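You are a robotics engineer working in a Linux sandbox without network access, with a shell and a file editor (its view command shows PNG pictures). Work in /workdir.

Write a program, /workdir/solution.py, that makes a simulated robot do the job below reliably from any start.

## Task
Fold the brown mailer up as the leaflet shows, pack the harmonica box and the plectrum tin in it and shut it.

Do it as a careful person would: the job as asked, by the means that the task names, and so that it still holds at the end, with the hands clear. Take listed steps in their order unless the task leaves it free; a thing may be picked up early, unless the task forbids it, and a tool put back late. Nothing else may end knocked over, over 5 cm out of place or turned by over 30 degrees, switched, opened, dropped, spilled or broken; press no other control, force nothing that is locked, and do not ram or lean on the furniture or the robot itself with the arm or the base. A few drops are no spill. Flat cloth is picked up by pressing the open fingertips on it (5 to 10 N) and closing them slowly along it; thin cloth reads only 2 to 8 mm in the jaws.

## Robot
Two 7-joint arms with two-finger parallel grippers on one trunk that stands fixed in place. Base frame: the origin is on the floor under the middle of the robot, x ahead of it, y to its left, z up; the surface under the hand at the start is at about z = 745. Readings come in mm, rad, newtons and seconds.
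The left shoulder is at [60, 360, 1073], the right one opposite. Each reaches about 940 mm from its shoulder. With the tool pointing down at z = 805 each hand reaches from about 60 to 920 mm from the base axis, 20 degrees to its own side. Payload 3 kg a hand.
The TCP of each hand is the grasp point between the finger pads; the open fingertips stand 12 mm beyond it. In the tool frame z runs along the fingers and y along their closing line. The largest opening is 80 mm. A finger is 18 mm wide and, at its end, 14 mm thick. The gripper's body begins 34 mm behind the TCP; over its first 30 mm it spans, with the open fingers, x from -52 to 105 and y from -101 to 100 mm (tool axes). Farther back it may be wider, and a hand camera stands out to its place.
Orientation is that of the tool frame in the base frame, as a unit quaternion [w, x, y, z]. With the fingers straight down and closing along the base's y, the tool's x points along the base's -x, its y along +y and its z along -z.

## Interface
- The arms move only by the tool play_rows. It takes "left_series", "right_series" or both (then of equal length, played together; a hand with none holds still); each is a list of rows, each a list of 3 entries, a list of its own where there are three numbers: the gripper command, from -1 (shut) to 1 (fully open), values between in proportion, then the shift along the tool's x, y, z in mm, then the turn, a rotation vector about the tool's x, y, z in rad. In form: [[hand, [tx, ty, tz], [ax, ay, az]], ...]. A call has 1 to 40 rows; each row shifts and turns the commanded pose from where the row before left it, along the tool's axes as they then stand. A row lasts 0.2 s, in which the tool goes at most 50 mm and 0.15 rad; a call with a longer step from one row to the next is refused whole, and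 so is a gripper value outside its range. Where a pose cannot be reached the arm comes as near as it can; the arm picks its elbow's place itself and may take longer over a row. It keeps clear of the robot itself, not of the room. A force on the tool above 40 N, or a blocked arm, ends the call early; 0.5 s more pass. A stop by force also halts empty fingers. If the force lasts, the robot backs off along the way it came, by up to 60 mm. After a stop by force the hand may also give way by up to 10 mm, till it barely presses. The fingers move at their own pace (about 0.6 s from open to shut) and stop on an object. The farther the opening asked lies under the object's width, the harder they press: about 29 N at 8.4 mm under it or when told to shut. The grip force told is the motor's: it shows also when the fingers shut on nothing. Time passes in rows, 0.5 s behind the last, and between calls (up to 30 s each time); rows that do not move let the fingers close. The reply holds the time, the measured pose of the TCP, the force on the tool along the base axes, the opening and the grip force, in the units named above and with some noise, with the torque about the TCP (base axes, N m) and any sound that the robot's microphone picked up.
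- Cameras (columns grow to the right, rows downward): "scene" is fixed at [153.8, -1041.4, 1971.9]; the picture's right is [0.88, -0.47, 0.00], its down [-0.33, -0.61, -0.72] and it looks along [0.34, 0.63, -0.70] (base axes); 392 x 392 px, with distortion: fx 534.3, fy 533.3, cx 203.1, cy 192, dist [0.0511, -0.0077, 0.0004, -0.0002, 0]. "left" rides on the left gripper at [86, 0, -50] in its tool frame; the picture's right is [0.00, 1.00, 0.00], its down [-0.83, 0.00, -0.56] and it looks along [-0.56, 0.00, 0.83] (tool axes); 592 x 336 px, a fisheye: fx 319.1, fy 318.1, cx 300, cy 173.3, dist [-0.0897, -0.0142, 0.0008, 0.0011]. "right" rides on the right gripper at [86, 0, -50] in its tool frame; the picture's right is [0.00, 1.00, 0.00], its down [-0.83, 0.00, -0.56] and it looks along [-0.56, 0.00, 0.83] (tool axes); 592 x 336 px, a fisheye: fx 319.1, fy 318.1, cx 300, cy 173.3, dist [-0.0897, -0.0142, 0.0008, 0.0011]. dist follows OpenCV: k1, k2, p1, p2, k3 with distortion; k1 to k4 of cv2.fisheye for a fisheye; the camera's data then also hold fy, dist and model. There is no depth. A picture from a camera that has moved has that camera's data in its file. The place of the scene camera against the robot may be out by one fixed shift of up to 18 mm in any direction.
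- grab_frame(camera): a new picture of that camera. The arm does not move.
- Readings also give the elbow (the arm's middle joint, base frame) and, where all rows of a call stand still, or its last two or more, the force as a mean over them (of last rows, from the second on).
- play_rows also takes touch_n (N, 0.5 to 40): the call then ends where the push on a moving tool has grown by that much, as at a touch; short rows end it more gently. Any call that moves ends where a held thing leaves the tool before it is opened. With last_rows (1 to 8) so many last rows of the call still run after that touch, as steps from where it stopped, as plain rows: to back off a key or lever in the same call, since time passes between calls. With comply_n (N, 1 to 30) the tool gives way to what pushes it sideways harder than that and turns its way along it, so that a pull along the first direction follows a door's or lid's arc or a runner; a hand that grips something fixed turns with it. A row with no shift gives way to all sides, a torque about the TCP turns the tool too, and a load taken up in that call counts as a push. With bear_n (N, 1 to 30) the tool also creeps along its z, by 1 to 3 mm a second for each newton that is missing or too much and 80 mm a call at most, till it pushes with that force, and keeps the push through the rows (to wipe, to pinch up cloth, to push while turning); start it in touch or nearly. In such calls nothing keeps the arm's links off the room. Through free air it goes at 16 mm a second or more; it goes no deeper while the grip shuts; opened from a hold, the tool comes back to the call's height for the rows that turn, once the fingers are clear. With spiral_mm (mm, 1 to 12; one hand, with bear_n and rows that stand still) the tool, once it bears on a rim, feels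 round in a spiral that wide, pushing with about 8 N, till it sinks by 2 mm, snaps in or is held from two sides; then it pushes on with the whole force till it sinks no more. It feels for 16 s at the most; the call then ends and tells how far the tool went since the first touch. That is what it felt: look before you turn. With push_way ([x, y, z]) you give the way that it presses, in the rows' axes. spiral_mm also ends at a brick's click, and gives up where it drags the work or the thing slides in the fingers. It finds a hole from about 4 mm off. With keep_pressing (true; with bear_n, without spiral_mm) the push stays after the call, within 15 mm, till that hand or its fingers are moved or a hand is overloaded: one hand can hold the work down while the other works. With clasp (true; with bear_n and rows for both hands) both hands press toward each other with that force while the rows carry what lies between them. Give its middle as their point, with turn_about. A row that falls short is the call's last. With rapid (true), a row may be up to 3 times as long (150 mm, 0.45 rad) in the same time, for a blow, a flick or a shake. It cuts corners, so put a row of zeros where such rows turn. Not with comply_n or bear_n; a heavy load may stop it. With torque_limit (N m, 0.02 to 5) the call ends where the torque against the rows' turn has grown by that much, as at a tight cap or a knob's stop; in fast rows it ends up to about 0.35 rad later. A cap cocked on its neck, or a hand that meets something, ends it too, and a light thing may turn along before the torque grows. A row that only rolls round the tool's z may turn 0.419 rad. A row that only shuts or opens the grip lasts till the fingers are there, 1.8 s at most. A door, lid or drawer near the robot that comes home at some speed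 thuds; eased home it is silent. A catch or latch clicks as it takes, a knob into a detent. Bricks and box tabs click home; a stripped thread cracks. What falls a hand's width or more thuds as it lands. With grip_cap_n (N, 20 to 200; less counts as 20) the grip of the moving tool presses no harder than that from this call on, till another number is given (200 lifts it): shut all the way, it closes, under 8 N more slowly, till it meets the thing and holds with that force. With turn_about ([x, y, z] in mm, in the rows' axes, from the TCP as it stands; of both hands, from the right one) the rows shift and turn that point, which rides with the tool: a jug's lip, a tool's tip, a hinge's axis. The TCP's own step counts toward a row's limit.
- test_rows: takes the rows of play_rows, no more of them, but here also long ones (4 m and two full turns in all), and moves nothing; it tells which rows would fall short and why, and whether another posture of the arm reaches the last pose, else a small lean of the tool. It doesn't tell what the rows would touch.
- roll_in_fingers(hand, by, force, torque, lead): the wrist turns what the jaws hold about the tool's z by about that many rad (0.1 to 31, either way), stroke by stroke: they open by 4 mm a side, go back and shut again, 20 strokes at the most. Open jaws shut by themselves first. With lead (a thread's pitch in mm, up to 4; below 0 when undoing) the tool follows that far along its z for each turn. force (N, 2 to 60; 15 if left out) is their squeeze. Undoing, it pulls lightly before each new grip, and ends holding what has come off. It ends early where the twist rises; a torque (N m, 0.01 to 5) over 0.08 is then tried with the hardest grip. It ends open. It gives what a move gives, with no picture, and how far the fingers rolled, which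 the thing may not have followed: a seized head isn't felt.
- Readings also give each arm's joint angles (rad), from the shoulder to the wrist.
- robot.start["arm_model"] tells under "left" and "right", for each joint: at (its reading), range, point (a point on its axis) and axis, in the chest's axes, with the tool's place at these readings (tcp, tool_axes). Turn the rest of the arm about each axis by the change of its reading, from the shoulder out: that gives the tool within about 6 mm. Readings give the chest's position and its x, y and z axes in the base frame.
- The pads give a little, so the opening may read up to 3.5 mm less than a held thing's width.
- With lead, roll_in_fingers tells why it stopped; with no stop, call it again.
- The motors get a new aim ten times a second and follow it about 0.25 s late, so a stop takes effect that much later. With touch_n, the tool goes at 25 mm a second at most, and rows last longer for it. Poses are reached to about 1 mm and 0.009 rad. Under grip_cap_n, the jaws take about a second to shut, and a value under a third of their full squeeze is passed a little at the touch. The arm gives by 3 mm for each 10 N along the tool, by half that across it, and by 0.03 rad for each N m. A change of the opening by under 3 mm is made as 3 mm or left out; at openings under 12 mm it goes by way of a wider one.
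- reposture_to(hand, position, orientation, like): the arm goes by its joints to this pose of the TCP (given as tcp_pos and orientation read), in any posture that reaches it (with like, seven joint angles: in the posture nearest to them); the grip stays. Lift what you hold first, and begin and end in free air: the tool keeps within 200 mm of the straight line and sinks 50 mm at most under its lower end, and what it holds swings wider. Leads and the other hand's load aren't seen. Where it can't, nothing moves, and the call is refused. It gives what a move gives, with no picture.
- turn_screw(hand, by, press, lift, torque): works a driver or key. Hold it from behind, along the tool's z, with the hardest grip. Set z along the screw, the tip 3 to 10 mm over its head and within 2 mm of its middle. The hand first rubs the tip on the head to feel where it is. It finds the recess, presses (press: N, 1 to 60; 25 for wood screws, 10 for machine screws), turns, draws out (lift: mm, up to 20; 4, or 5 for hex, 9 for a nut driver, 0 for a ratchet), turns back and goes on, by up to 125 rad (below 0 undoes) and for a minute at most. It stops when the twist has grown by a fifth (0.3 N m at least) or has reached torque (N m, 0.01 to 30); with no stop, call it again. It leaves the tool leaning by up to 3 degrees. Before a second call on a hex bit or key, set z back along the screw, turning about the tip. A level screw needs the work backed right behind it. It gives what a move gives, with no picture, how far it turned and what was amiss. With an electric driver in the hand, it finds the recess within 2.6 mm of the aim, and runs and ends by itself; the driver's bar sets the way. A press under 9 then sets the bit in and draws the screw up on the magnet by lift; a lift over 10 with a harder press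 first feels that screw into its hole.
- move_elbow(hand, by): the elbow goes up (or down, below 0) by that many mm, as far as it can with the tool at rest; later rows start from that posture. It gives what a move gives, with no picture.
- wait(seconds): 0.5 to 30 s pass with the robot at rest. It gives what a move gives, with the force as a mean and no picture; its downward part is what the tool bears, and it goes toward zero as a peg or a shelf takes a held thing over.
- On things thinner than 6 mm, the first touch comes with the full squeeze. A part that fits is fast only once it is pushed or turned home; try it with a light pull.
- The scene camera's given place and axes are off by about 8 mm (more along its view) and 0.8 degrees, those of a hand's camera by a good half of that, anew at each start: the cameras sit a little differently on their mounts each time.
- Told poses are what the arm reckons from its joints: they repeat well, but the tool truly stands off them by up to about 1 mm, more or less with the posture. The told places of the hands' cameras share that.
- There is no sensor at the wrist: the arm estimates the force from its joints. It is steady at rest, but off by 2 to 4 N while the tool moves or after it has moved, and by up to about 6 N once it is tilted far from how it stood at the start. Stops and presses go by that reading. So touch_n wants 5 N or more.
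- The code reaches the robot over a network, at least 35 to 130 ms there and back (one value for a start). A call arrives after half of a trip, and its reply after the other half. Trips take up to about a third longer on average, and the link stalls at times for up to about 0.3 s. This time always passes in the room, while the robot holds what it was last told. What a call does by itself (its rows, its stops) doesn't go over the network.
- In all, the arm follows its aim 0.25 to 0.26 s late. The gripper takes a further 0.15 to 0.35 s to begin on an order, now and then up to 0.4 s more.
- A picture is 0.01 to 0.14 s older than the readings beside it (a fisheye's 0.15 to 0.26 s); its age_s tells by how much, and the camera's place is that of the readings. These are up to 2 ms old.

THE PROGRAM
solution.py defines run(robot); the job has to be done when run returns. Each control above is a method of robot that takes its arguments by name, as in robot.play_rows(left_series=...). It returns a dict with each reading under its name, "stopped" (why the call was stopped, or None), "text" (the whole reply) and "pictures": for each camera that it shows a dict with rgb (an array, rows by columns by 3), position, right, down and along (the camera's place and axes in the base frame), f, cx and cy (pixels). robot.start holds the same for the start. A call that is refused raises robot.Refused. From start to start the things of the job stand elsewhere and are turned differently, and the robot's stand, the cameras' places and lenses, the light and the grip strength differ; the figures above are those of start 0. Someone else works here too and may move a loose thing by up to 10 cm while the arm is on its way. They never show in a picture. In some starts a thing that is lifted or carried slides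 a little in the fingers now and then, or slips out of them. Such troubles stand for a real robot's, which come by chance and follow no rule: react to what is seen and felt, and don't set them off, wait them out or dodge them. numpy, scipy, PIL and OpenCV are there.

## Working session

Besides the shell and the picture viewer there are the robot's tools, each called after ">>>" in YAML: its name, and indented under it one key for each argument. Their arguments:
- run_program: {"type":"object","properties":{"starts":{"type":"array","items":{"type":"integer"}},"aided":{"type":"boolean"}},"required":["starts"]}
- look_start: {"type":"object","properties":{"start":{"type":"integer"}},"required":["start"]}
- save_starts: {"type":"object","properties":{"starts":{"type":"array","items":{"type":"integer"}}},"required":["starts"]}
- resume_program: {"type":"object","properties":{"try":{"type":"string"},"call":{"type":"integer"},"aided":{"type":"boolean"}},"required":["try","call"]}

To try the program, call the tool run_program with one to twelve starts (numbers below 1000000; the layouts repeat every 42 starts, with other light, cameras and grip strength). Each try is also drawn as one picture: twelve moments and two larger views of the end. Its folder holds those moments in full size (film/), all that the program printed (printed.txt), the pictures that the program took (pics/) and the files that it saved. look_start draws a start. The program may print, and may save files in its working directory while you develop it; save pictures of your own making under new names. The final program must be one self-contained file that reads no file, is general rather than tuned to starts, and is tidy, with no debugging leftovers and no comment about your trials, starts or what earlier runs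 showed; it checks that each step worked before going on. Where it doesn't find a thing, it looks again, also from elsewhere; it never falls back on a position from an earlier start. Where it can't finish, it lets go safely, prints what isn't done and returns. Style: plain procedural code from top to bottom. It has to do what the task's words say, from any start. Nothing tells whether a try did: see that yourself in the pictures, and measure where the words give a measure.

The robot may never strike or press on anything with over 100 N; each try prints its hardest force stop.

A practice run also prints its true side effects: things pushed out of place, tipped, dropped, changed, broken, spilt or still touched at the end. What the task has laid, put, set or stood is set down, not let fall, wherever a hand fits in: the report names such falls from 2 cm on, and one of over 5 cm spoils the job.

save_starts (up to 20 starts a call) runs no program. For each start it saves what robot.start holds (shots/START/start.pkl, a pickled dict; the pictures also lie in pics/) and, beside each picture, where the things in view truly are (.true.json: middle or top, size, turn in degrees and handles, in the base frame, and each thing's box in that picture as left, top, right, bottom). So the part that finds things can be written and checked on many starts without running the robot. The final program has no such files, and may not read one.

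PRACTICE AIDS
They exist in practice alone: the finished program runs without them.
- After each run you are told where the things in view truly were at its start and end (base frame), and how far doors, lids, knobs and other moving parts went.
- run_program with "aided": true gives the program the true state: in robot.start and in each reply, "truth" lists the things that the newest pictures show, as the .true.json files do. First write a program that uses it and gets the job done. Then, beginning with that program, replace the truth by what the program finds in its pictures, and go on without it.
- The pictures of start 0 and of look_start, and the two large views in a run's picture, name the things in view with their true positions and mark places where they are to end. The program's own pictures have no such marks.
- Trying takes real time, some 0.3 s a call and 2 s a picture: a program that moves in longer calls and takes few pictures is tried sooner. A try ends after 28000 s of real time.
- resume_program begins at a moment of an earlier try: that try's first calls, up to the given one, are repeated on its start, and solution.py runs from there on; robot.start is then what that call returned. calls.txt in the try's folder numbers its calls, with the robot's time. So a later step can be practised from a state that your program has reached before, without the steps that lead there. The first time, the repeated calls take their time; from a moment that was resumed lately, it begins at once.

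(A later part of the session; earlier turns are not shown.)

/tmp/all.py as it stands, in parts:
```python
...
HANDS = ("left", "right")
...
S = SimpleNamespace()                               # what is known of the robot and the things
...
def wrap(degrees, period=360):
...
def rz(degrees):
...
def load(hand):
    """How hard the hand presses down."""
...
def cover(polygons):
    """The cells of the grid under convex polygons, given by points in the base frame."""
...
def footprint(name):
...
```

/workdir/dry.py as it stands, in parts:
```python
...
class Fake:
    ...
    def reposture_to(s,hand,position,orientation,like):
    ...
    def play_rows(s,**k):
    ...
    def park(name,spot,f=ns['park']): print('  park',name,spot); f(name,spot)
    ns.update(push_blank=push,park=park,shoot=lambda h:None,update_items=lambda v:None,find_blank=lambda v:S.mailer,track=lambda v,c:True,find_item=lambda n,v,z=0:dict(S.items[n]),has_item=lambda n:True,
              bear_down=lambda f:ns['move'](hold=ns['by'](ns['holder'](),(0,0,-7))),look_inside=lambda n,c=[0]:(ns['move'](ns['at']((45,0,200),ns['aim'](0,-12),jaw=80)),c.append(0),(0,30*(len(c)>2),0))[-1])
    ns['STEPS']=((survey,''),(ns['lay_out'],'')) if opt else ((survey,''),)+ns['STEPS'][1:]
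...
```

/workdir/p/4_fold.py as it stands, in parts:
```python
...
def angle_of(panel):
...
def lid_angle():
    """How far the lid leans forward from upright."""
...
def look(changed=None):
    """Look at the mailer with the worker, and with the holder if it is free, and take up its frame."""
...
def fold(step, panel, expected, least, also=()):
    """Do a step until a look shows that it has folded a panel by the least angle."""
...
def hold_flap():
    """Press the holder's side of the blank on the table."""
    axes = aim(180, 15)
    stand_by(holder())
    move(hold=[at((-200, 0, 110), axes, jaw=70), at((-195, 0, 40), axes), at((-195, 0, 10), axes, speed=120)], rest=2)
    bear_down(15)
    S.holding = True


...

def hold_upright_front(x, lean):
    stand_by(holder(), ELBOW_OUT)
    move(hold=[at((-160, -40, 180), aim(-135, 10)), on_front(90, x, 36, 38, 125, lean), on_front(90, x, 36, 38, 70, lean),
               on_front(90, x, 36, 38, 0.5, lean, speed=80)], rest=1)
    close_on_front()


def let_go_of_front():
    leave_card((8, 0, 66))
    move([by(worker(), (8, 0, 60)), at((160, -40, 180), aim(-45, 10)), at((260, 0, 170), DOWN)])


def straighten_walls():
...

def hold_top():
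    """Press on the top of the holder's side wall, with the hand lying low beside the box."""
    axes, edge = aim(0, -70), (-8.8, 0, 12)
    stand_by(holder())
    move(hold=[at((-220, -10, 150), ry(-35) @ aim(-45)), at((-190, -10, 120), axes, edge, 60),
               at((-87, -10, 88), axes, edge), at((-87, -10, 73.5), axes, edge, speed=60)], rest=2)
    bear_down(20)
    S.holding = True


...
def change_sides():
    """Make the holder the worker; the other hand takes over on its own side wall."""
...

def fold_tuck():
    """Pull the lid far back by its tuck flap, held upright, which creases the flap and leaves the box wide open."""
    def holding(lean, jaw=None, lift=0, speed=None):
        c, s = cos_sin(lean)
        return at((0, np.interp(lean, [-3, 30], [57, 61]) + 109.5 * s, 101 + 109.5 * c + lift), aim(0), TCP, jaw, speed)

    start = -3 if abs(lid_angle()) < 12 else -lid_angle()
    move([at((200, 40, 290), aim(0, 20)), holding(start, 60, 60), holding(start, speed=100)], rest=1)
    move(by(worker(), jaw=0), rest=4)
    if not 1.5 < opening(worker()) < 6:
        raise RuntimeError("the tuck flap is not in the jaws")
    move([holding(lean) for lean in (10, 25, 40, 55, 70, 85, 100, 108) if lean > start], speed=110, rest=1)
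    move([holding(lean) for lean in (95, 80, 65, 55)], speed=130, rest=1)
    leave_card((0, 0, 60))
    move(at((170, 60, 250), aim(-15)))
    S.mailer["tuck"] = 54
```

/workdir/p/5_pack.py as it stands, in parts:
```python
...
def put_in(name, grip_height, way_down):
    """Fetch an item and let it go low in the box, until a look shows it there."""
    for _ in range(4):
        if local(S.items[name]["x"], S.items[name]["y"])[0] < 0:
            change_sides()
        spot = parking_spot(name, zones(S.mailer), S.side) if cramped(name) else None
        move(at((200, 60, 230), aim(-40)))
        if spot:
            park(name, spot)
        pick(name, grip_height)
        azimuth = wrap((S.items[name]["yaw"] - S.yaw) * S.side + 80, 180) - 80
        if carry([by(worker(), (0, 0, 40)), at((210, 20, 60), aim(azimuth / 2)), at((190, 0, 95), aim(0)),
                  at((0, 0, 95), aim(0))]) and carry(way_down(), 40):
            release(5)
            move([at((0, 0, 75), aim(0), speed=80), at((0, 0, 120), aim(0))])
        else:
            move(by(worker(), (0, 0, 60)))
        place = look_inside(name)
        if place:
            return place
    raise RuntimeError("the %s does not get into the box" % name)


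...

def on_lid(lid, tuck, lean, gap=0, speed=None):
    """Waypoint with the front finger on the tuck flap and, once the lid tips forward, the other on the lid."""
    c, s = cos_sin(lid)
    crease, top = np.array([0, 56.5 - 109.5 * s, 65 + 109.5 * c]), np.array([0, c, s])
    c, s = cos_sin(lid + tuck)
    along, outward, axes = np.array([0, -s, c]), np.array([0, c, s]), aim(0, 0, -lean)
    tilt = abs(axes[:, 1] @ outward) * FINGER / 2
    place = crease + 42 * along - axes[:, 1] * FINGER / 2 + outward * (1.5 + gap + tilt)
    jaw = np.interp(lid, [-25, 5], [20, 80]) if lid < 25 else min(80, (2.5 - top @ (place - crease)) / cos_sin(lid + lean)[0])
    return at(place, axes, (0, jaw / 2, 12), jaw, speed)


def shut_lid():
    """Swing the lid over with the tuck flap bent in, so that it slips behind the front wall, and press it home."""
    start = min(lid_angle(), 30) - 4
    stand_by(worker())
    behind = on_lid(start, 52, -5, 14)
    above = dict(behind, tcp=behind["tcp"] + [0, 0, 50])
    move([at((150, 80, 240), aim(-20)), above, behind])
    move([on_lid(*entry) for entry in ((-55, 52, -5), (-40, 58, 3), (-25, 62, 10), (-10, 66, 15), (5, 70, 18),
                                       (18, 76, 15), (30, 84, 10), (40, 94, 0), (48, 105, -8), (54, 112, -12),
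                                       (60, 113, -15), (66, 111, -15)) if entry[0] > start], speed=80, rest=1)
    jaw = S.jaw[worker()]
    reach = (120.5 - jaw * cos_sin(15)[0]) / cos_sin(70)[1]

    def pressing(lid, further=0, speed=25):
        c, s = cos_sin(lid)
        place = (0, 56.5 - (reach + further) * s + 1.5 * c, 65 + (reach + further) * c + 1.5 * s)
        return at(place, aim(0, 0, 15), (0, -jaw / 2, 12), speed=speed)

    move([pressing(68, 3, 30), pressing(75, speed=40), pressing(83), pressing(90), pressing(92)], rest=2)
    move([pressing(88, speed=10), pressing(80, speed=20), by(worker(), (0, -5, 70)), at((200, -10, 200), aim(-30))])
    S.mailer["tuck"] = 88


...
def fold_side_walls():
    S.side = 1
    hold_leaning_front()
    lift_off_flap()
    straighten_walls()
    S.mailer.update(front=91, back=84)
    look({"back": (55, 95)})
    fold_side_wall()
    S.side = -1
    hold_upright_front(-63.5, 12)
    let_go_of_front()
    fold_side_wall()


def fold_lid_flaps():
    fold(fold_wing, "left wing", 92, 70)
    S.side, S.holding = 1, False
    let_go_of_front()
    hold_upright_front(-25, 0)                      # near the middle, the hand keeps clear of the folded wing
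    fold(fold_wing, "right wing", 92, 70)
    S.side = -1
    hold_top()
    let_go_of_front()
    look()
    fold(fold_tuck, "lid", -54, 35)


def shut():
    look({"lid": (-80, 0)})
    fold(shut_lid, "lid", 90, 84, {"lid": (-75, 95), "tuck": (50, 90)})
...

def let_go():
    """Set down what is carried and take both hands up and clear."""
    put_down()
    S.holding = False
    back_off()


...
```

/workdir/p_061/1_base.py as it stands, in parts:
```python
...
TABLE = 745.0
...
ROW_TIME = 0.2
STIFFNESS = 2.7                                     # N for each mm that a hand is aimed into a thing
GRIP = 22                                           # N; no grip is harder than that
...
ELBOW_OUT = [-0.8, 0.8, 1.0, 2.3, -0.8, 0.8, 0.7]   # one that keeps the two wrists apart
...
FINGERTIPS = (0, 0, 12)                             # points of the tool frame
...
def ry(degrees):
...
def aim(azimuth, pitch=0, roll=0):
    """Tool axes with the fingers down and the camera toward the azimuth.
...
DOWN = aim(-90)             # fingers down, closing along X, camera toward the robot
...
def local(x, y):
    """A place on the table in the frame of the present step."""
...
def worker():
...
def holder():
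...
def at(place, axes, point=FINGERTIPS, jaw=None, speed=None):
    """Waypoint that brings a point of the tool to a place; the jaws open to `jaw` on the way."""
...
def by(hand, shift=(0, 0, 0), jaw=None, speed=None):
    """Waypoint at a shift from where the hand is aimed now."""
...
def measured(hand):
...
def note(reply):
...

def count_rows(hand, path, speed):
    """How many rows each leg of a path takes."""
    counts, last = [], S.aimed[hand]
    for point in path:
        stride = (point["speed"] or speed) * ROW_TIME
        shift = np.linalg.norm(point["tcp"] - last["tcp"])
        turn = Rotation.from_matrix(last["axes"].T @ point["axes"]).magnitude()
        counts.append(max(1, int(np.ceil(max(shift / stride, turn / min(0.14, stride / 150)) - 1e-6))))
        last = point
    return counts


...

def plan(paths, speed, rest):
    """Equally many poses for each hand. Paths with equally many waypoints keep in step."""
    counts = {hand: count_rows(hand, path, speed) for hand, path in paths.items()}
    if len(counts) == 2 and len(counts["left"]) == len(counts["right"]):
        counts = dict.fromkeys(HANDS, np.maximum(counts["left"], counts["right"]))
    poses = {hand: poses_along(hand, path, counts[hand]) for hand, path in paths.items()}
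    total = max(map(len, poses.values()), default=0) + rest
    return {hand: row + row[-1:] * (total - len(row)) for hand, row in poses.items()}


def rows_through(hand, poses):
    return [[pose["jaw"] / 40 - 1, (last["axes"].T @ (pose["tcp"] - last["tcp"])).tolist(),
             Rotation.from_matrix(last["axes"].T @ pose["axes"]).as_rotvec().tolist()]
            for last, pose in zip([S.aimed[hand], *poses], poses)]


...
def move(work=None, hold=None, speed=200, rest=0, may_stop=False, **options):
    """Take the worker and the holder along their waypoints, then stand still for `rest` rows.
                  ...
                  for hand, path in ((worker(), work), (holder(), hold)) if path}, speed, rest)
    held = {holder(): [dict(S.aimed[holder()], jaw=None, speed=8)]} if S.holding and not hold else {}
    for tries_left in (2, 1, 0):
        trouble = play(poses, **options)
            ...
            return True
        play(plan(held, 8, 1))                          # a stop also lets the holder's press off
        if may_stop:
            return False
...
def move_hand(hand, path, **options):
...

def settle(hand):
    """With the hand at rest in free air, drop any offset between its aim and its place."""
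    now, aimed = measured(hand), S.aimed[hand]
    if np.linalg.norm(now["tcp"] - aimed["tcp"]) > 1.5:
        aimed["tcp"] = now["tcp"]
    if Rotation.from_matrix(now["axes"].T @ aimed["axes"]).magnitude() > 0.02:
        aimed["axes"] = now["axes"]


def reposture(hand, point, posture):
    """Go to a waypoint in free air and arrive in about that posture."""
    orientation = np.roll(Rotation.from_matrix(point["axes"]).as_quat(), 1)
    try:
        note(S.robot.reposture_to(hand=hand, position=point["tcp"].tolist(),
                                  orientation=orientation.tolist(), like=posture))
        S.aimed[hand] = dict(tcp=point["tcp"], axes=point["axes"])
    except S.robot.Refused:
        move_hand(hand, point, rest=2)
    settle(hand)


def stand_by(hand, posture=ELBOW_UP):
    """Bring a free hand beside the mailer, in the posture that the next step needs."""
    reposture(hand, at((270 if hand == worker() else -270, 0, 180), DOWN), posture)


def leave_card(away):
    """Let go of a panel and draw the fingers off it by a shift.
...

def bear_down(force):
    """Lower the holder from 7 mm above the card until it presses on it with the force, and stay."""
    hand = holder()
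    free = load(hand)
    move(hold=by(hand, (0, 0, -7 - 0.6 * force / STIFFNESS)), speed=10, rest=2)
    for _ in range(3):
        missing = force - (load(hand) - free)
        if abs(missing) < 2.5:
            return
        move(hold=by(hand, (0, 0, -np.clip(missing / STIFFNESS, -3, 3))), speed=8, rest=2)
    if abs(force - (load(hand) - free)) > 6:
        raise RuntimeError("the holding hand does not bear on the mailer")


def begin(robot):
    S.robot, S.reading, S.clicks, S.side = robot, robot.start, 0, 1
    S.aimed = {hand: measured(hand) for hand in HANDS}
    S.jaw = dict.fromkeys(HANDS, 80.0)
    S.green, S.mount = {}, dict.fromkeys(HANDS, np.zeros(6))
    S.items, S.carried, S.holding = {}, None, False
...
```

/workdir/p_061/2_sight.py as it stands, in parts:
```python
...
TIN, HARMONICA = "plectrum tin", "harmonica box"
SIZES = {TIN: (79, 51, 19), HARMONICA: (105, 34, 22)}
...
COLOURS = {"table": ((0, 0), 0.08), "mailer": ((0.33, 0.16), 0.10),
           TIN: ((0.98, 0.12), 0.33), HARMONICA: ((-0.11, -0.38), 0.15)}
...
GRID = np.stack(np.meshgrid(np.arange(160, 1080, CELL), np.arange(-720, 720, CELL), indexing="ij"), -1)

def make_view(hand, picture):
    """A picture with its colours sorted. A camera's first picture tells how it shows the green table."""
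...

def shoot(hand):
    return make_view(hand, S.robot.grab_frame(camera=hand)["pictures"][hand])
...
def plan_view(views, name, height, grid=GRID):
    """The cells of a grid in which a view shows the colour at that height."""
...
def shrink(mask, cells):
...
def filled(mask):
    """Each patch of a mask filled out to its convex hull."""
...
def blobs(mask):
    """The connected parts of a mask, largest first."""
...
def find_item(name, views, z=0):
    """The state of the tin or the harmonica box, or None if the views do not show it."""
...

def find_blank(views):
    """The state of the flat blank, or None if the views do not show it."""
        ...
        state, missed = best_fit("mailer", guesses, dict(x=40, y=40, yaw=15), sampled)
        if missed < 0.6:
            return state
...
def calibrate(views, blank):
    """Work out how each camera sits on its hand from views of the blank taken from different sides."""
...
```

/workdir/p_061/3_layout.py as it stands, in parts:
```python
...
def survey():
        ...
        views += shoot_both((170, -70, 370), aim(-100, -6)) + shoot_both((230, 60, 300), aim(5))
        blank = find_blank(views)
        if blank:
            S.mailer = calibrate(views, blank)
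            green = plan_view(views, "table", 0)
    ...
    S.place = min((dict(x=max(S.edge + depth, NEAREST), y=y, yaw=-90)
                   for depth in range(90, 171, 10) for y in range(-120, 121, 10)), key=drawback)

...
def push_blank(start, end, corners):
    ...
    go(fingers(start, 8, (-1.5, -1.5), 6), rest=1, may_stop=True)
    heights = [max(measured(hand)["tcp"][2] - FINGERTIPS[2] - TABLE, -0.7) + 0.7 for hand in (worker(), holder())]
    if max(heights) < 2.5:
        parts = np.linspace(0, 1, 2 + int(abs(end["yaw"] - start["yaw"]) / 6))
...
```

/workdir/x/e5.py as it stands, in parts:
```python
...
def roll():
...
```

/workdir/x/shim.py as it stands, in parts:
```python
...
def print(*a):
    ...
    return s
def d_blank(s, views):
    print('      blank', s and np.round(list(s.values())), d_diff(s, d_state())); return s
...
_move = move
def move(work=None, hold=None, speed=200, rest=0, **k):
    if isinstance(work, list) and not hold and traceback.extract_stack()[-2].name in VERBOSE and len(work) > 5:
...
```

```bash
cd /workdir && ./rc 062_start433 194 200 j | cut -c1-220; python3 - <<'EOF'
s=open('p/2_sight.py').read()
a=s.index('def make_view'); b=s.index('def shoot(')
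s=s[:a]+'''def tints(rgb):
    """Each pixel's colour as log ratios, and whether it is bright enough to tell."""
    logs = np.log(cv2.GaussianBlur(rgb, (0, 0), 0.8) + 4)
    return logs[..., :2] - logs[..., 1:], logs.mean(2) > 3


def table_tint(rgb):
    """The commonest greenish colour of a picture."""
    chroma, lit = tints(rgb)
    greenish = chroma[lit & (chroma[..., 0] < 0)]
    tint = np.percentile(greenish, [30, 50], axis=0).diagonal()
    for radius in (0.15, 0.1, 0.06, 0.06):
        tint = np.median(greenish[np.linalg.norm(greenish - tint, axis=1) < radius], 0)
    return tint


def make_view(hand, picture):
    """A picture with its colours sorted. A camera's first picture tells how it shows the table."""
    rgb = picture["rgb"].astype(np.float32)
    if hand not in S.green:
        S.green[hand] = table_tint(rgb)
    ratios = np.exp(S.green[hand] + COLOURS["mailer"][0] - 0.03)
    for channel, full, most in ((1, 248, 290), (0, 235, 380)):  # where bright card fills a channel, the next one tells
        likely = np.clip(rgb[..., channel + 1] * ratios[channel], rgb[..., channel], most)
        rgb[..., channel] = np.where(rgb[..., channel] > full, likely, rgb[..., channel])
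    chroma, lit = tints(rgb)
    chroma = chroma - S.green[hand]
    masks = {name: lit & (np.linalg.norm(chroma - colour, axis=2) < radius)
             for name, (colour, radius) in COLOURS.items()}
    masks[TIN] = filled(masks[TIN]) & ~masks["table"]           # glare can whiten all of its lid but the rim
    return dict(picture, hand=hand, chroma=chroma, masks=masks)


'''+s[b:]
open('p/2_sight.py','w').write(s)
EOF
cat > /tmp/fb.py <<'EOF'
"""fb.py gain runs...: offline survey + later blank looks"""
import sys,pickle,glob,numpy as np,cv2
from multiprocessing import Pool
src=''.join(open(f).read() for f in sorted(glob.glob('/workdir/p/[0-9]_*.py'))); exec(src)
cv2.setNumThreads(1); gain=float(sys.argv[1]); _bf=best_fit; M=[0]
def best_fit(*a):
    o=_bf(*a); M[0]=o[1]; return o
def diff(s,t,per=360):
    if not s: return 'None(%.2f)'%M[0]
    e=rz(t['yaw'])[:2,:2].T@[s['x']-t['centre'][0],s['y']-t['centre'][1]]; return '%.0f,%.0f,%.0f(%.2f)'%(*e,wrap(s['yaw']-t['yaw'],per),M[0])
def one(d):
    V=pickle.load(open(d+'/views.pkl','rb')); S.green={}; S.mount=dict.fromkeys(HANDS,np.zeros(6)); S.top=np.ones(GRID.shape[:2],bool)
    mv=lambda v:make_view(v['hand'],dict(v['pic'],rgb=np.clip(v['pic']['rgb']*gain,0,255).astype(np.uint8)))
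    views=[mv(v) for v in V[:4]]; T=V[3]['truth']; b=find_blank(views); s=d[-3:]+' '+diff(b,T['brown mailer'])
    if not b: return s
    S.mailer=calibrate(views,b); s+=' cal '+diff(S.mailer,T['brown mailer'])
    green=plan_view(views,'table',0); S.top=cover([GRID[green&blobs(shrink(green|footprint('mailer'),1))[0]]])
    for n in SIZES: s+=' '+n[0]+' '+diff(find_item(n,views),T[n],180)
    k=0
    for a,b in zip(V[4:],V[5:]):
        if b['call']==a['call']+1 and a['hand']!=b['hand'] and b['truth'].get('back wall',{}).get('now',0)<3 and k<3:
            s+=' | '+diff(find_blank([mv(a),mv(b)]),b['truth']['brown mailer']); k+=1
    return s
D=sorted(sum([glob.glob('/workdir/runs/%s*'%a) for a in sys.argv[2:]],[]))
with Pool(4) as p: print('\n'.join(p.map(one,D)))
EOF
nproc; export OMP_NUM_THREADS=1 OPENBLAS_NUM_THREADS=1; time python3 /tmp/fb.py 1 062; python3 /tmp/fb.py 1.15 062_start44[026] 059_start4[35][69]; python3 /tmp/fb.py 0.6 062_start4[23][39] 059_start434
```

```text
frame [484.   0. 745.] -92.0
194 431s l(-87,4,24)w30[-0.7  1.2  1.2  2.2 -1.5  1.1  1.4] r(59,-56,28)w3[-0.8  1.3  1.2  2.4 -1.6  1.   0. ] M0,0,3 y-92 t1 ri=91 rt=88 rfe=90 ro=90 lt=89 lo=90 lbe=90 li=91 rbe=90 lfe=90 F=90 B=90
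195 434s l(-221,1,150)w30[-1.3  1.1  1.6  2.4 -1.2  1.2  1.1] r(59,-56,28)w3[-0.8  1.3  1.2  2.4 -1.6  1.   0. ] M0,1,3 y-92 t1 
196 437s l(-192,-29,250)w80[-1.3  1.2  1.9  2.4 -1.1  1.5  0.1] r(59,-56,28)w3[-0.8  1.3  1.2  2.4 -1.6  1.   0. ] M0,1,3 y-92 t1 
199 443s l(-109,132,102)w80[-1.   1.6  1.2  2.  -0.4  0.6 -1.5] r(59,-56,28)w3[-0.8  1.3  1.2  2.4 -1.6  1.   0. ] M1,0,2 y-92 t1 
200 446s l(-56,69,102)w80[-1.   1.5  1.2  2.3 -0.3  0.3 -1.6] r(59,-56,28)w3[-0.8  1.3  1.2  2.4 -1.6  1.   0. ] M1,1,2 y-93 t1 lw=125
2
423 2,0,0(0.15) cal -1,0,0(0.15) p -2,-0,-1(0.00) h 2,-1,-0(0.00) | -1,0,0(0.02) | -1,-0,0(0.01) | -1,-1,-0(0.03)
432 -3,-2,-0(0.09) cal -1,-0,-0(0.09) p -1,2,-0(0.03) h 11,-1,-1(0.00) | -1,-0,-0(0.03) | -0,-1,0(0.04) | -1,-1,-0(0.04)
433 -3,1,0(0.26) cal -0,-1,-0(0.26) p 1,4,-2(0.00) h 3,1,-0(0.00) | 0,-0,-0(0.04) | 1,-1,-0(0.05) | 1,-0,-0(0.05)
439 -3,2,0(0.31) cal -0,1,-0(0.31) p 2,1,-0(0.00) h 0,-2,-1(0.00) | -1,1,-0(0.04) | -1,1,-0(0.04) | -1,1,-0(0.05)
440 -0,2,-0(0.03) cal 0,2,-0(0.03) p 3,-2,-1(0.12) h -0,1,1(0.00) | -0,1,-1(0.05) | -1,1,-0(0.04)
441 -1,1,0(0.14) cal -0,1,0(0.14) p -5,-0,-0(0.00) h -1,-1,-0(0.00) | -1,0,0(0.04) | -1,-0,0(0.03) | -0,1,0(0.03)
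442 -2,-6,0(0.19) cal 1,-0,0(0.19) p 2,-8,0(0.01) h -2,1,1(0.00) | 1,-1,0(0.07) | 0,-1,0(0.07) | 0,-0,0(0.06)
443 -3,-4,-1(0.32) cal -1,-1,-0(0.32) p 4,4,0(0.00) h -1,-0,0(0.00) | -1,-0,0(0.02)
444 -1,-1,-1(0.06) cal 1,-0,-0(0.06) p 1,-2,-0(0.30) h -0,-2,1(0.00) | 1,0,-0(0.02) | 1,0,-0(0.02) | 1,0,0(0.01)
445 5,-6,0(0.22) cal 2,-1,0(0.22) p -4,-1,-0(0.04) h -4,1,0(0.00) | 0,-2,-1(0.03) | -0,-1,-0(0.02)
446 -5,1,-1(0.11) cal -0,0,-1(0.11) p 1,-1,-0(0.15) h 2,2,0(0.00) | -0,-0,-1(0.04) | 0,-0,-1(0.04) | -1,-0,-0(0.02)
461 2,-3,0(0.10) cal -1,-1,0(0.10) p 4,2,0(0.00) h -0,2,0(0.00) | -1,-1,0(0.04) | 1,-1,1(0.03)
436 2,4,-0(0.27) cal -0,-1,0(0.27) p 3,-3,0(0.01) h 0,-1,0(0.00) | -1,-1,0(0.04) | -1,-1,-0(0.03)
459 -0,-1,0(0.09) cal -1,-1,-0(0.09) p -5,0,-0(0.00) h -2,1,0(0.00) | 0,-1,-0(0.04) | 0,-1,-0(0.02) | 1,0,-0(0.03)
440 -0,2,-0(0.03) cal 0,1,-0(0.03) p 3,-2,-0(0.10) h 0,2,1(0.00) | -0,1,-0(0.04) | -1,1,-0(0.04)
442 -2,-6,0(0.18) cal -0,-1,0(0.18) p 0,-10,1(0.00) h -3,2,1(0.01) | -1,-1,0(0.06) | -1,-1,0(0.08) | 0,-1,0(0.07)
446 -5,1,-1(0.13) cal -0,0,-1(0.13) p 1,-1,-1(0.17) h 2,2,0(0.00) | -0,-0,-1(0.04) | -0,-0,-1(0.05) | -1,0,-0(0.01)
434 -2,-4,0(0.12) cal -1,-1,0(0.12) p -1,1,0(0.00) h 2,0,-1(0.00) | -1,-1,0(0.02) | -1,-1,0(0.02) | 0,-1,0(0.02)
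423 2,0,0(0.15) cal -1,0,0(0.15) p -1,-0,-1(0.00) h 2,-1,-0(0.00) | -1,0,0(0.02) | -1,-0,0(0.02) | -1,-1,-0(0.02)
433 -3,1,0(0.25) cal 0,-1,-0(0.25) p 1,4,-2(0.00) h 2,1,0(0.00) | 1,-0,-0(0.03) | 1,-1,-0(0.02) | 1,-0,-0(0.02)
439 -4,3,1(0.31) cal -1,1,-0(0.31) p 2,1,-0(0.00) h 0,-1,-1(0.00) | -1,1,-0(0.02) | -1,1,-0(0.02) | -1,0,-0(0.02)
real	0m24.813s
user	0m44.756s
sys	0m2.462s
```

```bash
cd /workdir && python3 - <<'EOF'
def sub(s,a,b,n=1):
    assert s.count(a)>=1,(a,s.count(a))
    assert n==0 or s.count(a)==n,(a,s.count(a))
    return s.replace(a,b)
def between(s,a,b,new):
    i=s.index(a); j=s.index(b,i); return s[:i]+new+s[j:]
# ---- base
s=open('p/1_base.py').read()
s=between(s,'def count_rows','def plan(','''def distance(start, end):
    """The shift and the turn (rad) from one pose to another."""
    return np.linalg.norm(end["tcp"] - start["tcp"]), Rotation.from_matrix(start["axes"].T @ end["axes"]).magnitude()


def part_way(start, end, part):
    turn = Rotation.from_matrix(start["axes"].T @ end["axes"]).as_rotvec()
    return dict(end, tcp=start["tcp"] + part * (end["tcp"] - start["tcp"]),
                axes=start["axes"] @ Rotation.from_rotvec(turn * part).as_matrix(), speed=None)


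def count_rows(hand, path, speed):
    """How many rows each leg of a path takes."""
    counts = []
    for last, point in zip([S.aimed[hand], *path], path):
        stride = (point["speed"] or speed) * ROW_TIME
        shift, turn = distance(last, point)
        counts.append(max(1, int(np.ceil(max(shift / stride, turn / min(0.14, stride / 150)) - 1e-6))))
    return counts


def poses_along(hand, path, counts):
    """The pose and the opening at the end of each row."""
    poses, jaw = [], S.jaw[hand]
    for last, point, count in zip([S.aimed[hand], *path], path, counts):
        jaw = jaw if point["jaw"] is None else float(point["jaw"])
        poses += [dict(part_way(last, point, row / count), jaw=jaw) for row in range(1, count + 1)]
    return poses


''')
s=between(s,'def rows_through','def move(','''def rows_toward(hand, poses):
    """Rows that follow the poses as closely as a row's limits allow, and where each one ends."""
    rows, ends = [], [S.aimed[hand]]
    for pose in poses:
        last = ends[-1]
        shift, turn = distance(last, pose)
        ends.append(part_way(last, pose, 1 / max(1, shift / 49, turn / 0.148)))
        rows.append([pose["jaw"] / 40 - 1, (last["axes"].T @ (ends[-1]["tcp"] - last["tcp"])).tolist(),
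                     Rotation.from_matrix(last["axes"].T @ ends[-1]["axes"]).as_rotvec().tolist()])
    return rows, ends[1:]


def play(poses, **options):
    """Play the poses of one or both hands and strike off those reached. Returns why they were cut short, or None."""
    while any(poses.values()):
        series, ends = {}, {}
        for hand in poses:
            series[hand + "_series"], ends[hand] = rows_toward(hand, poses[hand][:40])
        note(S.robot.play_rows(**series, grip_cap_n=GRIP, **options))
        stop = S.reading["stopped"]
        short = {key.split()[0]: text for key, text in S.reading.items() if "out of reach" in key}
        rows = re.findall(r"\\d+", stop or " ".join(short.values()))
        for hand in poses:
            done = min(int(rows[0]) if rows else 40, len(ends[hand]))
            S.aimed[hand] = ends[hand][done - 1]
            S.jaw[hand] = S.aimed[hand]["jaw"]
            del poses[hand][:done - bool(stop)]
        if stop:
            S.aimed = {hand: measured(hand) for hand in HANDS}
            return stop
        # A call ends with the first row that falls short; one that nearly gets there is good enough.
        missed = [distance(measured(hand), S.aimed[hand])[0] for hand in short]
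        for hand in short:
            settle(hand)
        if max(missed, default=0) > 15:
            return "a place is out of reach"
    return None


def held_press():
    """The path that takes the holder back to its present aim; a stop of either hand lets its press off."""
    return {holder(): [dict(S.aimed[holder()], jaw=None, speed=8)]} if S.holding else {}


''')
s=sub(s,'''    held = {holder(): [dict(S.aimed[holder()], jaw=None, speed=8)]} if S.holding and not hold else {}
''','''    held = {} if hold else held_press()
''')
s=sub(s,"        play(plan(held, 8, 1))                          # a stop also lets the holder's press off\n","        play(plan(held, 8, 1))\n")
s=between(s,'def settle','def stand_by','''def settle(hand):
    """With the hand at rest in free air, drop any offset between its aim and its place."""
    now = measured(hand)
    shift, turn = distance(now, S.aimed[hand])
    S.aimed[hand] = dict(tcp=(now if shift > 1.5 else S.aimed[hand])["tcp"],
                         axes=(now if turn > 0.02 else S.aimed[hand])["axes"])


def reposture(hand, point, posture):
    """Go to a waypoint in free air and arrive in about that posture."""
    orientation, held = np.roll(Rotation.from_matrix(point["axes"]).as_quat(), 1), held_press()
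    for _ in range(2):
        try:
            note(S.robot.reposture_to(hand=hand, position=point["tcp"].tolist(),
                                      orientation=orientation.tolist(), like=posture))
        except S.robot.Refused:
            break
        if not S.reading["stopped"]:
            S.aimed[hand] = point
            return settle(hand)
        S.aimed = {hand: measured(hand) for hand in HANDS}
        play(plan(held, 8, 1))
    move_hand(hand, point, rest=2)
    return settle(hand)


''')
s=between(s,'def bear_down','def begin','''def bear_down(force):
    """Lower the holder from 7 mm above the card until it presses on it with the force. Returns whether it does."""
    hand = holder()
    free = load(hand)
    move(hold=by(hand, (0, 0, -7 - 0.6 * force / STIFFNESS)), speed=10, rest=2)
    for _ in range(3):
        missing = force - (load(hand) - free)
        if abs(missing) < 2.5:
            break
        move(hold=by(hand, (0, 0, -np.clip(missing / STIFFNESS, -3, 3))), speed=8, rest=2)
    return abs(force - (load(hand) - free)) < 6


def require(condition, trouble):
    if not condition:
        raise RuntimeError(trouble)


''')
open('p/1_base.py','w').write(s)
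# ---- sight, layout
s=open('p/2_sight.py').read()
s=sub(s,'def find_blank(views):','def find_blank(views, most_missed=0.25):')
s=sub(s,'if missed < 0.6:','if missed < most_missed:')
open('p/2_sight.py','w').write(s)
s=open('p/3_layout.py').read()
s=sub(s,'''        blank = find_blank(views)
        if blank:
            S.mailer = calibrate''','''        blank = find_blank(views, 0.55)
        if blank:
            S.mailer = calibrate''')
s=sub(s,'for y in range(-120, 121, 10)','for y in range(-100, 101, 10)')
s=sub(s,'''    heights = [max(measured(hand)["tcp"][2] - FINGERTIPS[2] - TABLE, -0.7) + 0.7 for hand in (worker(), holder())]
''','''    felt = [measured(hand)["tcp"][2] - FINGERTIPS[2] - TABLE for hand in (worker(), holder())]
    heights = [height + 0.7 if height > -0.8 else 1.5 for height in felt]      # beyond the table's edge, nothing is felt
''')
open('p/3_layout.py','w').write(s)
# ---- fold
s=open('p/4_fold.py').read()
s=sub(s,'''    bear_down(15)
    S.holding = True
''','''    require(bear_down(15), "the holding hand does not bear on the blank")
    S.holding = True
''')
s=sub(s,'''    bear_down(15)
''','''    require(bear_down(15), "the holding hand does not bear on the blank")
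''')
s=sub(s,'''def hold_upright_front(x, lean):
    stand_by(holder(), ELBOW_OUT)
''','''def hold_upright_front(x, lean):
    look()
    stand_by(holder(), ELBOW_OUT)
''')
s=sub(s,'''def let_go_of_front():
    leave_card((8, 0, 66))
''','''def let_go_of_front():
    """Take the holder off the front wall and make it the worker."""
    S.side, S.holding = -S.side, False
    leave_card((8, 0, 66))
''')
s=between(s,'def hold_top','def fold_tuck','''def let_go_of_top():
    if S.holding:
        S.holding = False
        move(hold=[by(holder(), (0, 0, 14), speed=40), by(holder(), (-25, 0, 40), speed=80),
                   at((-220, -10, 150), ry(-35) @ aim(-45)), at((-260, -10, 170), DOWN)])


def hold_top(side):
    """Look at the box and have it held afresh by the top of a side wall, the holder lying low beside it."""
    axes, edge = aim(0, -70), (-8.8, 0, 12)
    for x in (-87.5, -86, -84.5):
        let_go_of_top()
        look({"lid": (angle_of("lid") - 20, angle_of("lid") + 20)})
        S.side = side
        stand_by(holder())
        move(hold=[at((-220, -10, 150), ry(-35) @ aim(-45)), at((-190, -10, 120), axes, edge, 60),
                   at((x, -10, 88), axes, edge), at((x, -10, 73.5), axes, edge, speed=60)], rest=2)
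        S.holding = True
        if bear_down(18):
            return
    raise RuntimeError("the holding hand does not bear on the side wall")


''')
s=sub(s,'''    start = -3 if abs(lid_angle()) < 12''','''    hold_top(1)
    start = -3 if abs(lid_angle()) < 12''')
open('p/4_fold.py','w').write(s)
# ---- pack
s=open('p/5_pack.py').read()
s=sub(s,'''        if local(S.items[name]["x"], S.items[name]["y"])[0] < 0:
            change_sides()
''','''        hold_top(S.side if local(S.items[name]["x"], S.items[name]["y"])[0] > 0 else -S.side)
''')
s=sub(s,'''    start = min(lid_angle(), 30) - 4
    stand_by(worker())
''','''    S.mailer.update(front=90, back=89, tuck=53)
    hold_top(S.side)
    start = min(lid_angle(), 30) - 4
    stand_by(worker())
''')
s=between(s,'    move([at((150, 80, 240), aim(-20)), above, behind])','    jaw = S.jaw[worker()]','''    move([at((150, 80, 240), aim(-20)), above, behind], rest=1)
    free = load(worker())
    swung = move([on_lid(*entry) for entry in LID_PATH if entry[0] > start], speed=80, rest=1, may_stop=True)
    require(swung and load(worker()) - free < 11, "the tuck flap does not get behind the front wall")
''')
s=sub(s,'def on_lid(','''# The lid's lean, the tuck flap's angle and the hand's lean.
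LID_PATH = ((-55, 52, -5), (-40, 58, 3), (-25, 62, 10), (-10, 66, 15), (5, 70, 18), (18, 76, 15), (30, 84, 10),
            (40, 95, 0), (48, 107, -8), (54, 115, -12), (60, 117, -15), (66, 114, -15))


def on_lid(''')
s=sub(s,'''    S.side = -1
    hold_upright_front(-63.5, 12)
    let_go_of_front()
''','''    let_go_of_front()
    hold_upright_front(-63.5, 12)
''')
s=between(s,'def fold_lid_flaps','def let_go():','''def fold_lid_flaps():
    fold(fold_wing, "left wing", 92, 70)
    let_go_of_front()
    hold_upright_front(-25, 0)                      # near the middle, the hand keeps clear of the folded wing
    fold(fold_wing, "right wing", 92, 70)
    let_go_of_front()
    fold(fold_tuck, "lid", -54, 35)


def shut():
    fold(shut_lid, "lid", 90, 84, {"lid": (-75, 95), "tuck": (50, 90)})
    let_go_of_top()


''')
open('p/5_pack.py','w').write(s)
s=open('x/shim.py').read()
s=sub(s,'def d_blank(s, views):','def d_blank(s, views, *a):')
open('x/shim.py','w').write(s)
s=open('dry.py').read()
s=sub(s,"find_blank=lambda v:S.mailer","find_blank=lambda v,*a:S.mailer")
s=sub(s,"ns['by'](ns['holder'](),(0,0,-7))),","ns['by'](ns['holder'](),(0,0,-7))) or True,")
open('dry.py','w').write(s)
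EOF
grep -n "S.aimed\[[a-z()]*\]\[.*\] *=\|aimed\[\"" p/*.py; python3 dry.py 3 22 2>&1 | cut -c1-1200
```

```text
## 3 280 475 [456, np.int64(95), -90]
  park plectrum tin {'x': np.int64(624), 'y': np.int64(-192), 'yaw': -90}
  park harmonica box {'x': np.int64(616), 'y': np.int64(368), 'yaw': -90}
  push [445.  60. -90.] (1, -1)
  push [358.  95. -90.] (1, 1)
The mailer is folded, packed and shut.
  533s roll_inner_wall:1254 hands=5.53@11; roll_inner_wall:1257 hands=5.35@0; flatten_top:1270 hands=5.50@10; flatten_top:1272 hands=5.99@1; latch_inner_wall:1283 hands=4.44@1; latch_inner_wall:1284 hands=5.55@0; press_wall:1265 hands=5.36@12
## 22 480.0 275.0 [np.float64(570.0), np.float64(-25.0), -90]
  park harmonica box {'x': np.int64(732), 'y': np.int64(192), 'yaw': -90}
  push [558. -25. -90.] (1, 1)
The mailer is folded, packed and shut.
  505s roll_inner_wall:1254 hands=5.53@11; roll_inner_wall:1257 hands=5.35@0; flatten_top:1270 hands=5.50@10; flatten_top:1272 hands=5.99@1; latch_inner_wall:1283 hands=4.44@1; latch_inner_wall:1284 hands=5.55@0; press_wall:1265 hands=5.36@12
```

```bash
cd /workdir && ./mk && wc -l solution.py p/*.py
```

```text
  1692 solution.py
   312 p/1_base.py
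   315 p/2_sight.py
   338 p/3_layout.py
   411 p/4_fold.py
   173 p/5_pack.py
  3241 total
```

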